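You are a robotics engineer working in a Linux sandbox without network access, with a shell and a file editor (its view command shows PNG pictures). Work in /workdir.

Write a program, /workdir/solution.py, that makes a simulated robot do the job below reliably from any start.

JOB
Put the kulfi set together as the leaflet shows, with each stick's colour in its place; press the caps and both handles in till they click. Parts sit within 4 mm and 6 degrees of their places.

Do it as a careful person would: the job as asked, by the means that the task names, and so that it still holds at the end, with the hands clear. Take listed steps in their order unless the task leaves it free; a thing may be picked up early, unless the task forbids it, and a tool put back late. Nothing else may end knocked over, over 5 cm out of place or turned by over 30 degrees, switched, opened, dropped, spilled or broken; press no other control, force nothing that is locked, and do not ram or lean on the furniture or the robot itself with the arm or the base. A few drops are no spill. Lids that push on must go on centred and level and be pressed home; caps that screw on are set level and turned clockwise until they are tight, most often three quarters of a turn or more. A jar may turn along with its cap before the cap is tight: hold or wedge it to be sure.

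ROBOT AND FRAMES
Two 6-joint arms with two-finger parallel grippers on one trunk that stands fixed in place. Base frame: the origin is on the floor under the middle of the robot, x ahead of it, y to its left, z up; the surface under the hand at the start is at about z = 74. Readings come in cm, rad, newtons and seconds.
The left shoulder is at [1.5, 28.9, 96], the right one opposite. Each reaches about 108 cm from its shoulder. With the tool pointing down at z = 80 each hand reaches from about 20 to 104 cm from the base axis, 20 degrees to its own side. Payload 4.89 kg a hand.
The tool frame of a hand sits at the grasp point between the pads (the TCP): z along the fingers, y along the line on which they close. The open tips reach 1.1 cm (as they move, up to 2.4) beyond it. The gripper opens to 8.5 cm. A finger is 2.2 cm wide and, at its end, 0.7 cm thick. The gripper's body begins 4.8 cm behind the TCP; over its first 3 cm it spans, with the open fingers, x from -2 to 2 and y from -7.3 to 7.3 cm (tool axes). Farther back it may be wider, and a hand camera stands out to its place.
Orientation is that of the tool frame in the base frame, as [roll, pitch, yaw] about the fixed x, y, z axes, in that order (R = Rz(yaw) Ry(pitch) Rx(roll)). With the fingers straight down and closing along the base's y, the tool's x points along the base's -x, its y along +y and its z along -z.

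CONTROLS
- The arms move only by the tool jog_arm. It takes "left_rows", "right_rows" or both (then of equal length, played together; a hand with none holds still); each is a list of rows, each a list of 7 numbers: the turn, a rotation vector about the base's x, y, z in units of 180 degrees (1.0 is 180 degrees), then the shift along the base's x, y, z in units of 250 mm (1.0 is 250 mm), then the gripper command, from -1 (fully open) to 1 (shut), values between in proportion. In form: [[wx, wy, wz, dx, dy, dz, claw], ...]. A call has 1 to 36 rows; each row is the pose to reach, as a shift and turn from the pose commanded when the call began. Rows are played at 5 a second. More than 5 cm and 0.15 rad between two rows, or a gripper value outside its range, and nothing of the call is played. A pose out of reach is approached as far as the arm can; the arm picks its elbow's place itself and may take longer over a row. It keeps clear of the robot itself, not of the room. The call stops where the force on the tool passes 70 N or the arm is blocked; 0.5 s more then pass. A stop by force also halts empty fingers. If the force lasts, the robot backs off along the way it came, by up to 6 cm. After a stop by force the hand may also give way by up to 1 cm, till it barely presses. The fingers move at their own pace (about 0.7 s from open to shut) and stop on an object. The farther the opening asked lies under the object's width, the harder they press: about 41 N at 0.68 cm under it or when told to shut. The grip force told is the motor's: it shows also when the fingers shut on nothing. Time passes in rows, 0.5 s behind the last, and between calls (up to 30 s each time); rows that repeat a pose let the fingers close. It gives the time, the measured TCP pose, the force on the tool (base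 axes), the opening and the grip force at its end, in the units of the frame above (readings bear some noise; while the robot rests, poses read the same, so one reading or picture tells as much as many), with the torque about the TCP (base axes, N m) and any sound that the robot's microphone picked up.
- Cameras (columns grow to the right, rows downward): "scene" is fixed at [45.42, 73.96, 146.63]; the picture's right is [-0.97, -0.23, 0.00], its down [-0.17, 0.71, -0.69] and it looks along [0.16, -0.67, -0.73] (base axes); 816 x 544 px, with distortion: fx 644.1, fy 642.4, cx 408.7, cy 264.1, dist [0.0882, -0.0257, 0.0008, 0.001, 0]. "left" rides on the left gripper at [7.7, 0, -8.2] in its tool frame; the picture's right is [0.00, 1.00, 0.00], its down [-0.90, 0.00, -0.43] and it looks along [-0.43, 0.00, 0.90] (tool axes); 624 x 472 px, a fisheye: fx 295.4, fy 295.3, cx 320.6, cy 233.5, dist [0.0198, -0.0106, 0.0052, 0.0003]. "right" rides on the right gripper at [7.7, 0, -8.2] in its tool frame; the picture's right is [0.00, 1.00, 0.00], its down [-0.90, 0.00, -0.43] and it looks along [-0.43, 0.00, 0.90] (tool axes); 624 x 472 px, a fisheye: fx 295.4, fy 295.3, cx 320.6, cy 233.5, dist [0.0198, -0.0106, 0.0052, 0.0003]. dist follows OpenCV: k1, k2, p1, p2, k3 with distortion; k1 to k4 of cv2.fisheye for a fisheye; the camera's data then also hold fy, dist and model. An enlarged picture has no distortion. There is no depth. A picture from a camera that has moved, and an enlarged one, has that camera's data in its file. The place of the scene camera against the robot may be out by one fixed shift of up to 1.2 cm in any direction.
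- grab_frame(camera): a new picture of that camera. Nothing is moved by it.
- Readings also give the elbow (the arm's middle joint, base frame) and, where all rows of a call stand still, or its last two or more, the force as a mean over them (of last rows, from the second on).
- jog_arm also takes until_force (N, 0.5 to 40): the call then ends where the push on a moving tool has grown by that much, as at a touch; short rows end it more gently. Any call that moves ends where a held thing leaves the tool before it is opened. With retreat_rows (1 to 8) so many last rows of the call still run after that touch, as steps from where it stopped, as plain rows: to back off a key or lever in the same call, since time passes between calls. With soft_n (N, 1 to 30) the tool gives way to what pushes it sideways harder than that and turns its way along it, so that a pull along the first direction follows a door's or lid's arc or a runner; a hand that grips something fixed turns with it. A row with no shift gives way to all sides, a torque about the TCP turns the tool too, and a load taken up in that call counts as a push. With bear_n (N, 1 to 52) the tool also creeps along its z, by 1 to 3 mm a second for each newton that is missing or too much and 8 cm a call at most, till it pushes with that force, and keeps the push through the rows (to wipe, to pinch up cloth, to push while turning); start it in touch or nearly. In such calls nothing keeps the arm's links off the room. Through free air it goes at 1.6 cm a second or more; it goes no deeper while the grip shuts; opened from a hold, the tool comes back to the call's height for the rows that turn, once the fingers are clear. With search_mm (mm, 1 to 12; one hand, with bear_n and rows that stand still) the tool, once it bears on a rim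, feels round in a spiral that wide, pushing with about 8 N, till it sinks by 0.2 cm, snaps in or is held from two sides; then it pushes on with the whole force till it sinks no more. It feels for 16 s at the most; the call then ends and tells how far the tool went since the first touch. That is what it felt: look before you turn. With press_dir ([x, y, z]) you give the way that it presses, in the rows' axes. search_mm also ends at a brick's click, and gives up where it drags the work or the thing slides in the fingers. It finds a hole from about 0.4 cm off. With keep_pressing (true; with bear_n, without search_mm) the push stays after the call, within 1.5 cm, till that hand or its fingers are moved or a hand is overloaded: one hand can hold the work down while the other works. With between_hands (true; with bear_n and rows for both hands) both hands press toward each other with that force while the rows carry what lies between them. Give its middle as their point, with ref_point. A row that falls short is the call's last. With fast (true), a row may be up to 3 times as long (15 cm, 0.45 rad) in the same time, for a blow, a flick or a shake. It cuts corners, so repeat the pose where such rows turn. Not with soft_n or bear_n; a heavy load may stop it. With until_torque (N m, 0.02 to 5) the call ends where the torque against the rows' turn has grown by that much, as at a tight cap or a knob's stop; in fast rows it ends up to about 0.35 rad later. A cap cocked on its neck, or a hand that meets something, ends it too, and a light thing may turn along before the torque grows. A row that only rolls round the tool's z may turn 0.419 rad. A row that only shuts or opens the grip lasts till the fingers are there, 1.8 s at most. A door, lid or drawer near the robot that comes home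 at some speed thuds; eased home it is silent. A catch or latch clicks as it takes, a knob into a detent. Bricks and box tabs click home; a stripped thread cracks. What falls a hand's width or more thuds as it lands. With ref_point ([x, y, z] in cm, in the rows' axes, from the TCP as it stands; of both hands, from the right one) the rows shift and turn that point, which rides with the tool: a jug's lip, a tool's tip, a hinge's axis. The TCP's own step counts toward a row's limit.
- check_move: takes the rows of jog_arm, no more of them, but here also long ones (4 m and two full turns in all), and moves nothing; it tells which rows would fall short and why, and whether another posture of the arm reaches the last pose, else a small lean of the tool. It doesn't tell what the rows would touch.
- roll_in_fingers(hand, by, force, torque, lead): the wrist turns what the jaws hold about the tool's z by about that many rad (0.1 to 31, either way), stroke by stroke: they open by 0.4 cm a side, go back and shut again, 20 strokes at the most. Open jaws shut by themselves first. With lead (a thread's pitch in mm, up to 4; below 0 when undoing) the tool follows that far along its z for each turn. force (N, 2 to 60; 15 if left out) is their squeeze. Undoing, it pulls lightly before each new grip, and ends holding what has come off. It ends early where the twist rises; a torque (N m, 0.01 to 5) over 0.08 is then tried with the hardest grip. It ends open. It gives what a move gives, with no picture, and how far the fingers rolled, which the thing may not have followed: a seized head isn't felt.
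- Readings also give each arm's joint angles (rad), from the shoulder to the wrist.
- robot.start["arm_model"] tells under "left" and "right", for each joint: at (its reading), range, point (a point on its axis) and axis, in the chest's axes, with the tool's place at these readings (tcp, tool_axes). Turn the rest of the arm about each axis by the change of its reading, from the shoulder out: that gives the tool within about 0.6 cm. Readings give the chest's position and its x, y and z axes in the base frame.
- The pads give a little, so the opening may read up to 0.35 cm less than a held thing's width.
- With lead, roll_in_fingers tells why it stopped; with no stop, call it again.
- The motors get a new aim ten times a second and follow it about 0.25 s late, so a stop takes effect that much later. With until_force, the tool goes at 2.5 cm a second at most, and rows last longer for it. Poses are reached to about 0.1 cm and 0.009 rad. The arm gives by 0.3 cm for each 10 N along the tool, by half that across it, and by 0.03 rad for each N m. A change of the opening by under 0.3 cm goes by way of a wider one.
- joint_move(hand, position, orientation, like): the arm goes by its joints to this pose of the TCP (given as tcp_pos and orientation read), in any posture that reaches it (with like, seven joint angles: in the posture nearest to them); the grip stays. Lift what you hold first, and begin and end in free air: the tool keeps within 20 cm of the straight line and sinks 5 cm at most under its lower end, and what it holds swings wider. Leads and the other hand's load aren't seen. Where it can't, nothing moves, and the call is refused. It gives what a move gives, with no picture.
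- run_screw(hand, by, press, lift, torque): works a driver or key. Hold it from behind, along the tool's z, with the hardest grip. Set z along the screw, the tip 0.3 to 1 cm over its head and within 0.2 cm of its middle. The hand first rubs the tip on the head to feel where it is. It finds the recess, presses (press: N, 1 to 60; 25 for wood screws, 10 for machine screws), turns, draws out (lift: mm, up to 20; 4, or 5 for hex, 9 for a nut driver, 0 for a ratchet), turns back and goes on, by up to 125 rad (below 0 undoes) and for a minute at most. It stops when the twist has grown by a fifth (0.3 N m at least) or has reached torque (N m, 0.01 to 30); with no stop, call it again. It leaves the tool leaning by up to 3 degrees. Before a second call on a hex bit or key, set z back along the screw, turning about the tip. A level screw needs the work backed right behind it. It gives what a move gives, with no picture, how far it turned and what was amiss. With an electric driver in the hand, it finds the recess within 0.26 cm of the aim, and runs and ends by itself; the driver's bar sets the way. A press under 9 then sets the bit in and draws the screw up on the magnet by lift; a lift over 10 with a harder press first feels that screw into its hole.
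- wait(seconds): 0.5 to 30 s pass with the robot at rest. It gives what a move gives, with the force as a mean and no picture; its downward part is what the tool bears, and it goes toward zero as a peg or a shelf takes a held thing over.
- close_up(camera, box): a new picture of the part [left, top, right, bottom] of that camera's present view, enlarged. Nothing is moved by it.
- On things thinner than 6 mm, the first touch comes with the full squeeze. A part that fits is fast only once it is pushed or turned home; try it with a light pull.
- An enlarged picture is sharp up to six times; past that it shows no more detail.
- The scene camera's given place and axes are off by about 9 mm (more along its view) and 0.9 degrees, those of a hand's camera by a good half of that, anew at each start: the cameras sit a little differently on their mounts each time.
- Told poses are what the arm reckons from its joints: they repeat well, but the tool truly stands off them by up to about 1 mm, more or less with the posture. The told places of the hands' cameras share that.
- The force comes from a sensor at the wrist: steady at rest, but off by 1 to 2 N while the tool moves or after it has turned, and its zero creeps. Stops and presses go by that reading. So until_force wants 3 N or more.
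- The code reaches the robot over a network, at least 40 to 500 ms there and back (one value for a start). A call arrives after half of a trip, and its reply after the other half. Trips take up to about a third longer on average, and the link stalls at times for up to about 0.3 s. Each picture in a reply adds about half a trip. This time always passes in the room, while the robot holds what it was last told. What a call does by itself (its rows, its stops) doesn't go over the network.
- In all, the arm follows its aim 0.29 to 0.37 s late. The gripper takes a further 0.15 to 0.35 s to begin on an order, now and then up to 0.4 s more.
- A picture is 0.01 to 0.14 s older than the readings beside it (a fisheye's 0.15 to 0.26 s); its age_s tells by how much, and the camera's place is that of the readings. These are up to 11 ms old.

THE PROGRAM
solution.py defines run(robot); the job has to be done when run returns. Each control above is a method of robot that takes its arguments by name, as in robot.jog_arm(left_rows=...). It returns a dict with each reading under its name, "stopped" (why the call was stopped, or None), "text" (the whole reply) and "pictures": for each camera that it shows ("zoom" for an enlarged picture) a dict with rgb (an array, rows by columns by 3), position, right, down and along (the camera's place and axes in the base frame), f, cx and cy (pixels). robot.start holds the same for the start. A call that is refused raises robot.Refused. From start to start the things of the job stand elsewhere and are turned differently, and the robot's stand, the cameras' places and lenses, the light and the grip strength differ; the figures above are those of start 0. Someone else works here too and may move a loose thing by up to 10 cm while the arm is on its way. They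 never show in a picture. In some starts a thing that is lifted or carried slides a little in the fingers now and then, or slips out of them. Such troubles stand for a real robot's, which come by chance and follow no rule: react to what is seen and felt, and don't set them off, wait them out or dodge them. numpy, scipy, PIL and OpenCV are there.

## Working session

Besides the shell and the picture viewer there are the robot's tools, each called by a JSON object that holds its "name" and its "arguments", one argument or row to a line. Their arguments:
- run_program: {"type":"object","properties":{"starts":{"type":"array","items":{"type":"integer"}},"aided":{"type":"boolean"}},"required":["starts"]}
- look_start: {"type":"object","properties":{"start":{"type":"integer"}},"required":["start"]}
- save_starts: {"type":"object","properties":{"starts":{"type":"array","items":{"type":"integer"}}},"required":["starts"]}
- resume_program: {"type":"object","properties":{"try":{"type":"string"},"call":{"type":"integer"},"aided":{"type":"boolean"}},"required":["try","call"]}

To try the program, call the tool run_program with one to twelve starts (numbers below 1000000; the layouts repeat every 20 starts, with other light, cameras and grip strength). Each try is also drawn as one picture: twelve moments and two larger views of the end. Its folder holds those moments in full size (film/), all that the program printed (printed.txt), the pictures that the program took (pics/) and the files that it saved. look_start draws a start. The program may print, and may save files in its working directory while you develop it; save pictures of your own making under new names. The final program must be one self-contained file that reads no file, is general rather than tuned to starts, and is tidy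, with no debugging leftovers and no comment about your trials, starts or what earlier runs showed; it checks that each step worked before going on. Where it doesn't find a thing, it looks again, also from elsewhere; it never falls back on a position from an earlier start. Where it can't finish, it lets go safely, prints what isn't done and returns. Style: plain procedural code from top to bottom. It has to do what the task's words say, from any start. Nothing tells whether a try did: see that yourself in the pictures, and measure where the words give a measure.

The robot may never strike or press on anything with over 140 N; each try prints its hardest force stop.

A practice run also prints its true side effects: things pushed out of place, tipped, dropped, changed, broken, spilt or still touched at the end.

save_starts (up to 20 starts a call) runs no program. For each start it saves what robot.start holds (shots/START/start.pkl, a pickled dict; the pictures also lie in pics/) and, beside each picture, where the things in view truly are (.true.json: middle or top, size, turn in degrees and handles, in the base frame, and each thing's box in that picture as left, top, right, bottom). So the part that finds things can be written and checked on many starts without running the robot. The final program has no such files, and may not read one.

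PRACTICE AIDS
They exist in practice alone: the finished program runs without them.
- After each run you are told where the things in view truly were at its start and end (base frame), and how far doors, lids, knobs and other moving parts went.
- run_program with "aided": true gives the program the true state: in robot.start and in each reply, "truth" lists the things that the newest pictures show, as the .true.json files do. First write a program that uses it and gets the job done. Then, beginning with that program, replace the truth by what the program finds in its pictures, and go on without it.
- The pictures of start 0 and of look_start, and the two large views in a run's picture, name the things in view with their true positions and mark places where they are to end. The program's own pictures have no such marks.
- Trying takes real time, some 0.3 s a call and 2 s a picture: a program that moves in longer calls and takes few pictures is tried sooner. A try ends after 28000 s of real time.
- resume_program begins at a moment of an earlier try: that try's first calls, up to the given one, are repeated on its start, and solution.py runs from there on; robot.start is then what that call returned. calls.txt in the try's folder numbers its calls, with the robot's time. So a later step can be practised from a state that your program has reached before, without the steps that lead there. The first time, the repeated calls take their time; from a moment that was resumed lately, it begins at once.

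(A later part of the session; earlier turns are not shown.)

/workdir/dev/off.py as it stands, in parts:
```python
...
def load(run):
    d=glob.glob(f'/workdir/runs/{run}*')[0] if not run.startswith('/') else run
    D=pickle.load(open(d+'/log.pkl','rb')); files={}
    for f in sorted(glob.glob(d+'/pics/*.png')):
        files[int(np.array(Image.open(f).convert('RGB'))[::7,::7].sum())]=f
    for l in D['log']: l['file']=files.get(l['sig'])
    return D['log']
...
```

```bash
cd /workdir && cat src/d_survey.py dev/hooks.py dev/run_survey.py dev/off.py
```

```text
# ---------------------------------------------------------------- keeping clear

def body_points(kind, where):
    rings = [circle(a + (b - a) * s, radius_a + (radius_b - radius_a) * s, int(8 + 8 * radius_b), b - a)
             for a, b, radius_a, radius_b in RODS[kind] for s in np.linspace(0, 1, 2 + int(np.linalg.norm(b - a) / 0.8))]
    return placed(np.vstack(rings), *where)[:, :3]


def leaflet_points():
    left, right, low, high = LEAFLET_EDGES
    sheet = np.array([(x, y, 0.0) for x in np.linspace(left, right, 28) for y in np.linspace(low, high, 21)])
    return S["leaflet"][0] + sheet @ S["leaflet"][1].T


def obstacles(without=None):
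    """Points on everything that the gripper must not touch."""
    clouds = [body_points(thing["kind"], thing["where"]) for thing in S["things"] if thing is not without]
    clouds += [body_points(kind, where) for kind, where in seated_parts()]
    clouds += [circle(place + UP * 3.2, 0.7, 10)[:, :3] for place in S["holders"]]
    rims = [rectangle(np.array(TRAY_HALF) - inset, z) for inset, z in ((0.0, TRAY_RIM), (0.4, TRAY_RIM), (0.9, 0.8))]
    clouds += [placed(np.vstack(rims), at_height(tray, S["table"]), rot(UP * tray[2]))[:, :3] for tray in S["trays"].values()]
    stand = [rectangle(np.array(PLATE_HALF) - inset, PLATE_Z) for inset in np.arange(0, 6.1, 1.0)]
    stand += [rectangle(BASE_HALF, SEAT_Z), segment(*[np.array([x, -BASE_HALF[1], 2.4]) for x in (-3, 3)])]
    stand += [circle(np.array([x, y, SOCKET_Z]), 0.7, 10) for x in (-SOCKET_X, SOCKET_X) for y in (-SOCKET_Y, SOCKET_Y)]
    return np.vstack(clouds + [on_stand(np.vstack(stand)[:, :3]), leaflet_points()])


def clearance(tool, width, cloud):
    """The least distance between the points and the room that the gripper takes up on its way in along its axis."""
    local = (cloud - tool[0]) @ tool[1]
    local = local[np.hypot(local[:, 0], local[:, 1]) < 14]
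    local[:, 1] = np.abs(local[:, 1])
    inner, tip = width / 2, finger_reach(width)
    boxes = ((-1.1, 1.1, inner, inner + 0.7, tip), (-1.1, 1.1, inner, inner + 1.4, tip - 0.55),
             (-1.9, 1.9, -1, inner + 1.6, tip - 3.6), (-1.4, 1.4, -1, inner + 3.5, tip - 4.3),
             (-1.4, 1.4, -1, inner / 2 + 5.2, -3.8), (-1.4, 1.4, -1, 6.6 + 0.12 * width, -5.3),
             (-5.5, 10.1, -1, 1.7, -8.3), (-3.9, 3.9, -1, 3.9, -10.1), (-7.0, 7.0, -1, 7.0, -18.0))
    least = 5.0
    for x0, x1, y0, y1, z1 in boxes if len(local) else ():
        outside = np.column_stack([np.maximum(x0 - local[:, 0], local[:, 0] - x1),
                                   np.maximum(y0 - local[:, 1], local[:, 1] - y1), local[:, 2] - z1])
        least = min(least, (np.linalg.norm(np.maximum(outside, 0), axis=1) + np.minimum(outside.max(axis=1), 0)).min())
    return least


def hang(hand, axes):
    """How far the fingers or their load reach below the TCP with the tool turned this way."""
    load = S["load"][hand]
    if load is None:
        return 2.8
    return max(2.8, -body_points(load["kind"], compose((np.zeros(3), axes), load["hold"]))[:, 2].min())


def safe_height(hand, axes):
    tallest = BOSS_Z + STICK_LENGTH - STICK_SHAFT if max(S["filled"]) == 3 else SEAT_Z + HANDLE_HEIGHT + HANDLE_GRIP_RADIUS
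    return S["table"] + tallest + 1.5 + hang(hand, axes)


def route(hand, goal):
    """Waypoints to the goal that pass over everything on the table and in front of the leaflet."""
    place, axes = pose(hand)
    height = max(safe_height(hand, axes), safe_height(hand, goal[1]))
    start, end = at_height(place, max(place[2], height)), at_height(goal[0], max(goal[0][2], height))
    way = [(start, axes)] if start[2] > place[2] + 0.3 else []
    if S["leaflet"] is not None:
        sheet = leaflet_points()
        sheet = sheet[sheet[:, 2] > min(start[2], end[2]) - hang(hand, axes) - 2]
        line = np.linspace(start, end, 12)[1:-1]
        if len(sheet) and np.linalg.norm(line[:, None, :2] - sheet[:, :2], axis=2).min() < 9:
            near, far = sorted((start, end), key=lambda point: point[0])
            way.append((np.array([near[0], far[1], far[2]]), axes if far is start else goal[1]))
    return way + ([(end, goal[1])] if end[2] > goal[0][2] + 0.3 else []) + [goal]


def travel(**goals):
    return move({hand: route(hand, goal) for hand, goal in goals.items()})


def rest_pose(hand):
    return np.array([np.clip(S["stand"][0] - 8, 45, 65), 42.0 if hand == "left" else -33.0, S["table"] + 33]), DOWN


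def make_room(hand):
    """Sends the other hand to its own side, unless it is there."""
    other = OTHER[hand]
    if SIDE[other] * (pose(other)[0][1] - rest_pose(other)[0][1]) < -3:
        travel(**{other: rest_pose(other)})


# ---------------------------------------------------------------- the first look round

def begin(robot):
    S.clear()
    S.update(robot=robot, reply=robot.start, clicks=0, table=74.0, stand=np.array([60.0, 0.0, 0.0]), leaflet=None,
             filled=[0] * 6, handles=[], things=[], trays={}, holders=[], mount={}, width={}, load={}, lens={}, camera={})
    for hand in OTHER:
        lens = robot.start["pictures"][hand]
        S["lens"][hand], S["mount"][hand], S["width"][hand], S["load"][hand] = lens, np.zeros(6), FULL_OPENING, None
        S["camera"][hand] = compose(inverse(pose(hand)), (np.array(lens["position"], float), camera_axes(lens)))


def locate_stand(hand, picture):
    """Finds the stand anywhere on the table, but for which way round it is."""
    for x, y in ((0, 0), (55, 0), (68, 0), (60, 15), (60, -12), (45, 0)):
        if x:
            travel(**{hand: (np.array([x, y, S["table"] + 34]), DOWN)})
            picture = wide_view(hand)
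        stand, _, share = search_stand(picture, np.array([65.0, 0.0, 0.0]), 30, np.arange(0, np.pi, 0.05), 2.0)
        if share > 0.55:
            S["stand"] = np.array([*stand[:2], S["stand"][2] + wrap(stand[2] - S["stand"][2], np.pi)])
            return True
    return False


def stand_views(hand):
    """Pictures of the stand from above, from the front and from both sides."""
    pictures = []
    wishes = (((0, -20, 29), (0, -10, 29), (0, 0, 29), (0, 10, 29)), ((75, 0, 27), (60, 10, 27), (45, 20, 27)),
              ((0, 25, 34), (0, 15, 34)), ((-75, 0, 31), (-60, 10, 31), (-45, 20, 31)))
    for choices in wishes:
        centre = on_stand(np.zeros(3), PLATE_Z)
        poses = [viewpoint(hand, centre, distance, down(np.radians(yaw * SIDE[hand]), np.radians(lean)))
                 for yaw, lean, distance in choices]
        poses = [goal for goal in poses if in_reach(hand, goal)]
        if poses:
            travel(**{hand: poses[0]})
            pictures.append(close_view(hand, centre, 14))
    return pictures


def calibrate(hand):
    """Works out how the hand's camera sits on it. Returns the pictures, or None if the stand is not to be seen."""
    for _ in range(3):
        pictures = stand_views(hand)
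        mount, stand, rise, shares = fit_mount(pictures, hand, S["stand"])
        if len(pictures) > 2 and min(shares) > 0.6 and np.abs(mount[:3]).max() < 2.0:
            S["mount"][hand], S["stand"] = mount, stand
            S["table"] += rise
            return [mounted(picture, mount) for picture in pictures]
        if not locate_stand(hand, wide_view(hand)):
            break
    return None


def settle_label(hand, pictures):
    """Turns the stand's frame so that its label is on the -y side."""
    votes = sum(map(label_votes, pictures))
    for side, lean in ((1, 0.0), (-1, 0.0), (1, 0.3), (-1, 0.3)):
        if abs(votes) >= 1:
            break
        yaw = np.clip(wrap(S["stand"][2] - side * np.pi / 2), -1.8, 1.8)
        label = on_stand(Y * side * BASE_HALF[1], 1.5)
        goal = viewpoint(hand, label, 32, down(yaw, lean))
        if in_reach(hand, goal):
            travel(**{hand: goal})
            votes += label_votes(close_view(hand, label, 8))
    if votes < 0:
        S["stand"][2] = wrap(S["stand"][2] + np.pi)
    return abs(votes) >= 0.5


def read_leaflet(hand):
    """The colour for each hole, read in a wide picture and again in an enlarged one."""
    for back, side, yaw in ((8, -8, 0.0), (2, -2, 0.0), (14, -14, 0.2), (4, 10, 0.0), (10, -20, -0.3), (0, -8, -0.3)):
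        goal = np.array([min(S["stand"][0] - back, 72), S["stand"][1] + side, S["table"] + 28]), down(yaw, 0.45)
        travel(**{hand: goal})
        first = find_plan(wide_view(hand))
        second = first and find_plan(close_view(hand, first[1][0], 9))
        if second and second[0] == first[0]:
            S["plan"], S["leaflet"] = second
            return True
    return False


def remember(found, picture):
    """Takes things into the list; of two sightings of one thing the nearer and clearer one is kept."""
    for thing in found:
        thing["merit"] = thing["share"] / np.linalg.norm(thing["where"][0] - picture["eye"])
        same = [old for old in S["things"] if old["kind"] == thing["kind"] and gap(old["where"][0], thing["where"][0]) < 2]
        if all(old["merit"] < thing["merit"] for old in same):
            forget(*same)
            S["things"].append(thing)


def forget(*things):
    S["things"] = [old for old in S["things"] if not any(old is thing for thing in things)]


def on_stand_area(point, margin=0.0):
    origin, axes = stand_frame()
    return np.all(np.abs((point - origin) @ axes)[:2] < np.array(BASE_HALF) + margin)


def on_leaflet(picture, point):
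    origin, axes = S["leaflet"]
    eye, point = (picture["eye"] - origin) @ axes, (point - origin) @ axes
    x, y, _ = eye + (point - eye) * eye[2] / (eye[2] - point[2] + 1e-9)
    left, right, low, high = LEAFLET_EDGES
    return point[2] < 0 and left < x < right and low < y < high


def find_things(picture, kind, centre, half):
    finder = {"mould": find_moulds, "cap": find_caps, "stick": find_sticks, "handle": find_handles}[kind]
    return [thing for thing in finder(picture, centre, half)
            if not on_stand_area(thing["where"][0]) and not on_leaflet(picture, thing["where"][0])
            and (kind == "cap" or floor_at(thing["where"][0]) > S["table"] or len(S["trays"]) < 2)]


def survey(hand, shift=0.0):
    """Looks over the hand's side of the table and lists the parts that are there."""
    x, y = S["stand"][:2]
    kinds = ("mould",) if hand == "left" else ("cap", "stick", "handle")
    forget(*[thing for thing in S["things"] if thing["kind"] in kinds])
    spots = ((x - 1, 32, 0.0), (x + 7, 38, 0.0)) if hand == "left" else \
        ((x - 2, y - 4, 0.0), (x + 12, -32, 0.0), (x - 3, -26, 0.0))
    pictures = []
    for spot_x, spot_y, lean in spots:
        goal = np.array([np.clip(spot_x + shift, 45, 82), spot_y + shift / 2, S["table"] + 30]), down(0.0, lean)
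        travel(**{hand: goal})
        pictures.append(wide_view(hand))
    tray = find_tray(pictures[-1], np.array([x + 3, SIDE[hand] * 31, 0.0]), 20)
    if tray is not None:
        S["trays"][hand] = tray
    for picture in pictures:
        for kind in kinds:
            centre, half = (picture["eye"] + X * 10, 36) if kind == "cap" else (picture["eye"], 20)
            remember(find_things(picture, kind, centre, half), picture)


def look_round():
    """Calibrates both cameras on the stand, reads the leaflet and lists the parts. Returns what failed, or None."""
    if not locate_stand("left", adopt(S["robot"].start["pictures"]["left"], "left")):
        return "the stand was not found"
    make_room("left")
    if not calibrate("left"):
        return "the left camera could not be checked against the stand"
    left_table = S["table"]
    travel(left=rest_pose("left"))
    pictures = calibrate("right")
    if not pictures:
        return "the right camera could not be checked against the stand"
    S["table"] = (S["table"] + left_table) / 2
    if not settle_label("right", pictures):
        return "the stand's label was not found"
    if not read_leaflet("right"):
        return "the leaflet could not be read"
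    survey("right")
    survey("left")
    return None


import pickle as _pk, copy as _cp, time as _tm, traceback as _tb, inspect as _in
np.set_printoptions(precision=2, suppress=True, linewidth=170)
_LOG = []
def _t(): return '[%.0f]' % S['reply']['time_s']
_adopt = adopt
def adopt(picture, hand):
    p = _adopt(picture, hand)
    st = {k: _cp.deepcopy(v) for k, v in S.items() if k not in ('robot', 'reply', 'lens')}
    who = [f.function for f in _in.stack()[1:4]]
    _LOG.append(dict(pic={k: v for k, v in p.items() if k not in ('rgb', 'tone')}, S=st, who=who, time=S['reply']['time_s'], sig=int(p['rgb'][::7, ::7].sum())))
    p['n'] = len(_LOG) - 1
    return p
_jog = jog
def jog(**a):
    r = _jog(**a)
    extra = [l for l in r['text'].split('\n') if not l.startswith(('left_', 'right_', 'chest', 'time_s', 'left joints', 'right joints', 'truth'))]
    extra = [e for e in extra if 'as much as was asked' not in e]
    if extra: print(_t(), 'JOG', [e[:200] for e in extra])
    return r
def _short(v):
        if 'rgb' in v: return '<pic %s>' % v.get('n')
        return '{' + ', '.join('%s:%s' % (k, _short(x)) for k, x in v.items()) + '}'
    if isinstance(v, np.ndarray) and v.shape == (3, 3): return 'z%s' % np.round(v[:, 2], 3).tolist()
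    if isinstance(v, np.ndarray): return str(np.round(v, 3 if abs(v).max() < 2 else 2).tolist()) if v.size < 11 else 'arr'
    if isinstance(v, (list, tuple)): return '(' + ' '.join(map(_short, v)) + ')'
    if isinstance(v, (float, np.floating)): return '%.2f' % v
    return str(v)
def _trace(name, args=True):
    f = globals()[name]
    def g(*a, **k):
        r = f(*a, **k); print(_t(), name, _short(a) if args else '', '->', _short(r)); return r
    globals()[name] = g
for _n in TRACE:
    if _n in globals(): _trace(_n)
_run = run
def run(robot):
    t0 = _tm.time(); c0 = _tm.process_time()
    try: _run(robot)
    except Exception: print('CRASH', _tb.format_exc()[-1500:])
    _pk.dump(dict(log=_LOG, S={k: v for k, v in S.items() if k not in ('robot', 'reply', 'lens')}, arm=robot.start.get('arm_model')), open('log.pkl', 'wb'))
    print('END real %.0f cpu %.0f pics %d' % (_tm.time() - t0, _tm.process_time() - c0, len(_LOG)))
TRACE=['fit_mount','label_votes','find_plan','find_tray']
def run(robot):
    begin(robot)
    print(look_round())
    print('STAND',S['stand'],np.degrees(S['stand'][2]),S['table'],''.join(c[0] for c in S['plan']))
    print('THINGS',[(t['kind'][0]+t.get('colour',' ')[0],*t['where'][0][:2].round(1).tolist()) for t in S['things']])
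import sys,pickle,json,glob,time,os
import numpy as np, cv2
from PIL import Image
sys.path.insert(0,'/workdir/dev'); import mont
np.set_printoptions(precision=3,suppress=True,linewidth=160)
for f in sorted(glob.glob('/workdir/src/[a-y]_*.py')): exec(compile(open(f).read(),f,'exec'))
class FakeRobot: pass
def init(start):
    r=FakeRobot(); r.start=start
    S.clear(); S.update(robot=r,reply=start,mount={h:np.zeros(6) for h in OTHER},table=74.0,filled=[0]*6,load={h:None for h in OTHER},handles=[],trays={})
def shots(s):
    d=pickle.load(open(f'/workdir/shots/{s}/start.pkl','rb')); init(d)
    T={}
    for c in ['scene','left','right']:
        for t in json.load(open(f'/workdir/shots/{s}/pics/000_{c}.true.json'))['things']: T[(t['name'],tuple(t['centre']))]=t
    return d,list(T.values())
def draw(p,P,col=(0,255,0),img=None,r=1):
    im=(p['rgb'] if img is None else img).copy()
    if len(P):
        for u in project(p,np.array(P)[:,:3]):
            if np.all(abs(u)<5000): cv2.circle(im,(int(round(u[0])),int(round(u[1]))),r,col,-1)
    return im
def show(ims,cols,scale=1.0,labels=None,out='/workdir/v/a.jpg'): mont.mont(ims,out,cols,scale,labels)
def load(run):
    d=glob.glob(f'/workdir/runs/{run}*')[0] if not run.startswith('/') else run
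    D=pickle.load(open(d+'/log.pkl','rb')); files={}
    for f in sorted(glob.glob(d+'/pics/*.png')):
        files[int(np.array(Image.open(f).convert('RGB'))[::7,::7].sum())]=f
    for l in D['log']: l['file']=files.get(l['sig'])
    return D['log']
def pic(l):
    r=FakeRobot(); r.start=pickle.load(open('/workdir/shots/0/start.pkl','rb'))
    S.clear(); S.update(__import__('copy').deepcopy(l['S'])); S['robot']=r; S['reply']=r.start
    rgb=np.array(Image.open(l['file']).convert('RGB')); tone=np.sqrt(rgb.astype(np.float32)+8)*16
    return {**l['pic'],'rgb':rgb,'tone':cv2.GaussianBlur(tone,(0,0),0.8)}
```

```bash
cd /workdir && cat dev/motion0.py dev/mont.py; ls runs; python -c "
import json
d=json.load(open('shots/0/pics/000_scene.true.json'))
for t in d['things']: print(t)
print([k for k in d])
" | cut -c1-260
```

```text
import numpy as np, pickle, cv2
from PIL import Image
from scipy.spatial.transform import Rotation as Rot
S = {}
DOWN = np.diag([-1.0, 1.0, -1.0])
def rot(v): return Rot.from_rotvec(v).as_matrix()
def rotvec(R): return Rot.from_matrix(R).as_rotvec()
def down(yaw=0.0, lean=0.0, roll=0.0):
    return rot([0,0,np.radians(yaw)]) @ rot([0,-np.radians(lean),0]) @ rot([np.radians(roll),0,0]) @ DOWN
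def begin(robot):
    S['robot']=robot; S['last']=robot.start; S['claw']={h:-1.0 for h in('left','right')}; S['log']=[]
    for h in S['claw']:
        if robot.start[h+'_opening']<8.2: S['claw'][h]=1.0
def pose(h):
    r=S['last']; return np.array(r[h+'_tcp_pos'],float), Rot.from_euler('xyz',r[h+'_orientation']).as_matrix()
def claw_for(w): return float(np.clip(1-2*w/8.5,-1,1))
def jog(**kw):
    r=S['robot'].jog_arm(**kw); S['last']=r
    extra=[l for l in r['text'].split('\n') if not l.startswith(('left_','right_','chest','time_s','left joints','right joints','truth'))]
    if r['stopped'] or extra: print('  [%.1f]'%r['time_s'],[e[:60] for e in extra], {k:v for k,v in r.items() if 'hear' in k or 'sound' in k})
    return r
def path(h,ways,step,turn):
    p,R=pose(h); out=[]
    for q,Q in ways:
        q=np.array(q,float); w=rotvec(Q@R.T)
        n=max(1,int(np.ceil(max(np.linalg.norm(q-p)/step,np.linalg.norm(w)/turn))))
        out+=[(p+(q-p)*k/n,rot(w*k/n)@R) for k in range(1,n+1)]
        p,R=q,Q
    return out
def move(step=4.0,turn=0.13,opts={},**ways):
    P={h:path(h,w,step,turn) for h,w in ways.items()}
    n=max(map(len,P.values()))
    for h in P: P[h]+=[P[h][-1]]*(n-len(P[h]))
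    base={h:pose(h) for h in P}
    for i in range(0,n,20):
        kw={}
        for h in P:
            p,R=base[h]
            kw[h+'_rows']=[[*map(float,rotvec(Q@R.T)/np.pi),*map(float,(q-p)/25),S['claw'][h]] for q,Q in P[h][i:i+20]]
            base[h]=P[h][min(i+20,n)-1]
        r=jog(**kw,**opts)
        if r['stopped']: break
    return r
def grip(h,w):
    S['claw'][h]=claw_for(w)
    return jog(**{h+'_rows':[[0,0,0,0,0,0,S['claw'][h]]]*2})
def keep(name,r):
    p=list(r['pictures'].values())[0]
    S['log'].append(dict(name=name,pic=p,pose={h:pose(h) for h in('left','right')},truth=r.get('truth'),last={k:v for k,v in S['last'].items() if k not in('pictures','truth','text','arm_model')}))
    Image.fromarray(p['rgb']).save(name+'.png')
    return p
def shot(name,c): return keep(name,S['robot'].grab_frame(camera=c))
def zoom(name,c,box): return keep(name,S['robot'].close_up(camera=c,box=[int(b) for b in box]))
def dump(): pickle.dump(S['log'],open('log.pkl','wb'))
def project(p,X):
    d=(np.atleast_2d(X)-p['position'])@np.array([p['right'],p['down'],p['along']]).T
    if p.get('model')=='fisheye':
        r=np.hypot(d[:,0],d[:,1]); t=np.arctan2(r,d[:,2]); k=p['dist']
        s=t*(1+k[0]*t**2+k[1]*t**4+k[2]*t**6+k[3]*t**8)/np.maximum(r,1e-9)
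        return np.c_[p['f']*d[:,0]*s+p['cx'],p['fy']*d[:,1]*s+p['cy']]
    x,y=d[:,0]/d[:,2],d[:,1]/d[:,2]
    if 'dist' in p:
        k=p['dist']; r2=x*x+y*y; g=1+k[0]*r2+k[1]*r2**2+k[4]*r2**3
        x,y=x*g+2*k[2]*x*y+k[3]*(r2+2*x*x),y*g+k[2]*(r2+2*y*y)+2*k[3]*x*y
    return np.c_[p['f']*x+p['cx'],p.get('fy',p['f'])*y+p['cy']]
def aim(target,dist,R):
    cam=np.array(target,float)-dist*R@np.array([-0.43,0,0.903])
    return cam-R@np.array([7.7,0,-8.2]),R
def frame(z,x):
    z=np.array(z,float);z/=np.linalg.norm(z); x=np.array(x,float); x=x-z*(x@z); x/=np.linalg.norm(x); return np.c_[x,np.cross(z,x),z]
def say(n,h):
    r=S['last']; print(n,r['time_s'],r[h+'_tcp_pos'],'F',r[h+'_ft_force'],'open',r[h+'_opening'],r[h+'_grasp_force'])
def slow(h,p,R,step,**o): return move(step=step,opts=o,**{h:[(p,R)]})
import sys
from PIL import Image, ImageDraw
def mont(files, out, cols, scale=1.0, labels=None):
    ims=[Image.open(f).convert('RGB') if isinstance(f,str) else Image.fromarray(f) for f in files]
    w=int(max(i.width for i in ims)*scale); h=int(max(i.height for i in ims)*scale)
    rows=(len(ims)+cols-1)//cols
    M=Image.new('RGB',(w*cols,h*rows))
    for k,i in enumerate(ims):
        i=i.resize((int(i.width*scale),int(i.height*scale)),Image.LANCZOS)
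        l = labels[k] if labels else (files[k][-24:] if isinstance(files[k],str) else str(k))
        d=ImageDraw.Draw(i); d.rectangle([0,0,6*len(l)+4,12],fill=(0,0,0)); d.text((2,0),l,fill=(255,255,0))
        M.paste(i,((k%cols)*w,(k//cols)*h))
    M.save(out,quality=85)
if __name__=='__main__':
    mont(sys.argv[4:],sys.argv[1],int(sys.argv[2]),float(sys.argv[3]))
002_start0
003_start0
004_start0
005_start0
006_start0
007_start1
007_start4
007_start7
{'name': 'kulfi stand', 'centre': [59.1, 2.9, 76.8], 'size': [24.4, 14.4, 5.6], 'yaw': -88.0, 'tilt': 0, 'foot_top_z': [74.0, 79.6], 'box': [352, 175, 472, 310]}
{'name': 'kulfi mould', 'centre': [51.2, 42.9, 79.0], 'size': [4.1, 4.1, 9.2], 'yaw': -87.0, 'tilt': 180, 'foot_top_z': [74.4, 83.6], 'box': [388, 448, 424, 514]}
{'name': 'kulfi stick', 'centre': [54.6, -21.1, 79.7], 'size': [2.2, 2.2, 10.6], 'yaw': -90.0, 'tilt': 1, 'foot_top_z': [74.4, 85.0], 'box': [467, 106, 480, 142]}
{'name': 'kulfi mould', 'centre': [51.8, 33.9, 79.0], 'size': [4.1, 4.1, 9.2], 'yaw': -87.0, 'tilt': 180, 'foot_top_z': [74.4, 83.6], 'box': [402, 376, 435, 441]}
{'name': 'kulfi stick', 'centre': [48.1, -15.4, 79.7], 'size': [2.2, 2.2, 10.6], 'yaw': -90.0, 'tilt': 1, 'foot_top_z': [74.4, 85.0], 'box': [499, 131, 513, 169]}
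{'name': 'kulfi mould', 'centre': [52.3, 24.9, 79.0], 'size': [4.1, 4.1, 9.2], 'yaw': -87.0, 'tilt': 180, 'foot_top_z': [74.4, 83.6], 'box': [414, 316, 445, 378]}
{'name': 'kulfi stick', 'centre': [48.2, -26.5, 79.7], 'size': [2.2, 2.2, 10.6], 'yaw': -90.0, 'tilt': 1, 'foot_top_z': [74.4, 85.0], 'box': [507, 94, 520, 117]}
{'name': 'kulfi mould', 'centre': [61.2, 43.5, 79.0], 'size': [4.1, 4.1, 9.2], 'yaw': -87.0, 'tilt': 180, 'foot_top_z': [74.4, 83.6], 'box': [302, 433, 339, 499]}
{'name': 'kulfi stick', 'centre': [54.7, -15.4, 79.7], 'size': [2.2, 2.2, 10.6], 'yaw': -90.0, 'tilt': 1, 'foot_top_z': [74.4, 85.0], 'box': [461, 125, 474, 162]}
{'name': 'kulfi mould', 'centre': [61.8, 34.5, 79.0], 'size': [4.1, 4.1, 9.2], 'yaw': -87.0, 'tilt': 180, 'foot_top_z': [74.4, 83.6], 'box': [323, 363, 356, 427]}
{'name': 'kulfi stick', 'centre': [48.2, -21.0, 79.7], 'size': [2.2, 2.2, 10.6], 'yaw': -90.0, 'tilt': 1, 'foot_top_z': [74.4, 85.0], 'box': [503, 111, 516, 135]}
{'name': 'kulfi mould', 'centre': [62.3, 25.5, 79.0], 'size': [4.1, 4.1, 9.2], 'yaw': -87.0, 'tilt': 180, 'foot_top_z': [74.4, 83.6], 'box': [341, 305, 371, 367]}
{'name': 'kulfi stick', 'centre': [54.6, -26.6, 79.7], 'size': [2.2, 2.2, 10.6], 'yaw': -90.0, 'tilt': 1, 'foot_top_z': [74.4, 85.0], 'box': [473, 88, 485, 122]}
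{'name': 'mould cap', 'centre': [82.1, -35.1, 75.0], 'size': [4.9, 4.9, 2.0], 'yaw': -26.0, 'tilt': 0, 'foot_top_z': [74.0, 76.0]}
{'name': 'mould cap', 'centre': [63.1, -27.0, 75.4], 'size': [4.9, 4.9, 2.0], 'yaw': -90.0, 'tilt': 0, 'foot_top_z': [74.4, 76.4], 'box': [418, 120, 444, 140]}
{'name': 'mould cap', 'centre': [62.7, -38.6, 75.4], 'size': [4.9, 4.9, 2.0], 'yaw': 14.0, 'tilt': 0, 'foot_top_z': [74.4, 76.4], 'box': [432, 88, 457, 107]}
['time_s', 'things']
```

View /workdir/start0/pics/000_scene.png

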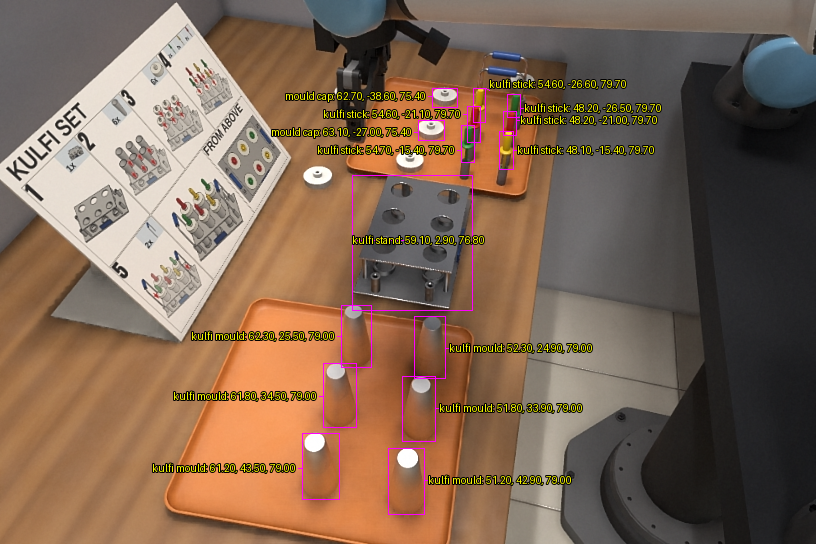

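```bash
cd /workdir && for r in 004 005 006; do echo $r; ls runs/${r}_start0/*.png | xargs -n1 basename | tr '\n' ' '; echo; done; cat dev/m4.py; cat dev/m2.py | head -40
```

```text
004
cap0.png cap1.png cap1s.png cap1z.png cap2z.png cap3s.png cap4z.png film.png ho2_l.png ho2_r.png ho3_r.png ho4_l.png ho_l.png ho_r.png ho_s.png ins0.png ins0s.png ins0z.png ins1.png ins1z.png pick.png 
005
film.png h0.png h1.png h2.png h3.png h3s.png h3z.png s0.png s1.png s2.png s2f.png s3.png s4.png 
006
film.png g0.png g1.png g2.png g3.png g4.png h3z.png h4z.png h5z.png 
from off import *
from scipy.optimize import least_squares
L={l['name']:l for l in pickle.load(open('/workdir/runs/003_start0/log.pkl','rb'))}
d,T=shots(0); S['mount']['right']=np.array([-0.077, -0.621, -0.627, -0.001, -0.006,  0.004])
def ad(l,h):
    S['reply']=l['last']; return adopt(l['pic'],h)
a,b=ad(L['leaf'],'right'),ad(L['st2'],'right')
def tri(obs):
    r=least_squares(lambda X:np.concatenate([project(p,X)[0]-u for p,u in obs]),[80,0,80]); return r.x
A=[(874,1479),(906,1483),(937,1486),(871,1515),(902,1519),(933,1522)]; B=[(820,547),(860,547),(900,547),(818,598),(859,598),(900,598)]
D=np.array([tri([(a,np.array(u)-[624,1248]),(b,np.array(v)-[624,0])]) for u,v in zip(A,B)]); print(D)
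c=D.mean(0); ex=unit(D[0]+D[3]-D[2]-D[5]); ey=unit(D[3:].sum(0)-D[:3].sum(0)); n=np.cross(ex,ey); print(c,ex,ey,np.linalg.norm(D[0]-D[2])/2,np.linalg.norm(D[0]-D[3]))
for u in [(836,1438),(1171,1483),(808,1707),(1090,1719),(905,1463)]:
    w=rays(a,np.array(u)-[624,1248])[0]; P=a['eye']+w*((c-a['eye'])@n)/(w@n); print(P,(P-c)@ex,(P-c)@ey)
t0,t2,t1=ad(L['tr0'],'right'),ad(L['tr2'],'right'),ad(L['tr1'],'right')
for z in (75.5,76,76.5): print(z,on_level(t0,[(104,330),(568,330),(300,180)],z).round(2).tolist(),on_level(t2,[(300,42),(465,250),(270,453)],z).round(2).tolist())
ims=[]
for s in (0,3,7,11,16,19):
    d,T=shots(s); p=adopt(d['pictures']['right'],'right'); P,px,seen=plan_view(p,np.array([70,-40,74.]),50,0.25)
    im=cv2.remap(p['rgb'],px,None,cv2.INTER_LINEAR)
    for x in range(20,121,10):
        for y in range(-90,11,10): cv2.circle(im,(int((x-20)*4),int((y+90)*4)),1,(0,255,0) if x%50 and y%50 else (255,0,0),-1)
    ims.append(im[::-1])
show(ims,3)
from fit0 import *
import mont
np.set_printoptions(precision=3,suppress=True,linewidth=150)
L={l['name']:l for l in pickle.load(open('/workdir/runs/003_start0/log.pkl','rb'))}
m=np.load('mr0.npy')
V=[L[f'tr{k}']['pic'] for k in range(4)]
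def model(q):
    x,y,z,r,z2,r2,r3=q
    return cat([circle([x,y,z],r),circle([x,y,z2],r2,16),circle([x,y,z2],r3,16)])
x=fit(V,model,[*m,63.0,-27.1,75.7,2.45,76.3,0.75,0.45],[4,3,2,2],free=range(6,13)); print('cap',x[6:]); capP=model(x[6:])[0]
def model2(q):
    x,y,z,r,z2,r2=q
    return cat([circle([x,y,z],r,20),circle([x,y,z2],r2,20)])
SP=[]
for c in [(54.6,-21.1),(48.1,-15.4),(48.2,-26.5),(54.7,-15.4),(48.2,-21.0),(54.6,-26.6)]:
    x=fit(V,model2,[*m,c[0]-.1,c[1]-.1,84.9,0.48,82,1.1],[5,3,2,2],free=range(6,12)); print('stick',c,x[6:]); SP.append(model2(x[6:])[0])
def model3(q):
    x,y,z,r,hl,x2,sp,zs,rs,rw=q
    l=[circle([x+s*sp,y,zs],rs,20) for s in(-1,1)]
    l+=[line([x-hl,y+s*r,z],[x+hl,y+s*r,z],10) for s in (-1,1)]
    return cat(l)
def tri(obs):
    def res(X): return np.concatenate([project(fixed(V[k],m),X)[0]-u for k,u in obs])
    r=least_squares(res,[50,-30,80]); return r.x,r.fun
print(tri([(0,(246,859-624)),(2,(1023-624,843-624))]))
print(tri([(0,(247,985-624)),(2,(886-624,864-624))]))
print(tri([(0,(166,859-624)),(2,(1013-624,746-624))]))
print(tri([(0,(166,985-624)),(2,(863-624,773-624))]))
print('grip ends',tri([(0,(236,868-624)),(2,(1014-624,944-624))]),tri([(0,(236,975-624)),(2,(905-624,956-624))]))
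print('grip ends',tri([(0,(123,868-624)),(2,(1000-624,834-624))]),tri([(0,(123,975-624)),(2,(874-624,852-624))]))
VM=[L[f'mo{k}']['pic'] for k in range(4)]
C=np.array([(51.2, 42.9), (51.8, 33.9), (52.3, 24.9), (61.2, 43.5), (61.8, 34.5), (62.3, 25.5)])
def model4(q): return cat([circle([q[2+2*i],q[3+2*i],q[0]],q[1],24) for i in range(6)])
x=fit(VM,model4,[0]*6+[83.6,1.2,*C.ravel()],[14,10],free=range(6)); x=fit(VM,model4,x,[6,4,3,2,2]); print(x); np.save('ml0.npy',x[:6])
mont.mont([draw(fixed(V[k],m),np.vstack([capP]+SP),k=2)[200:1100,100:1248] for k in(1,2)],'/workdir/v/a.png',2,0.85)
```

```bash
cd /workdir && python dev/mont.py v/a.jpg 3 0.8 runs/006_start0/h3z.png runs/006_start0/h4z.png runs/006_start0/h5z.png runs/005_start0/s2.png runs/004_start0/cap1z.png runs/004_start0/ins0z.png && python -c "
from PIL import Image; print(Image.open('/workdir/v/a.jpg').size)"
```

```text
(1497, 998)
```

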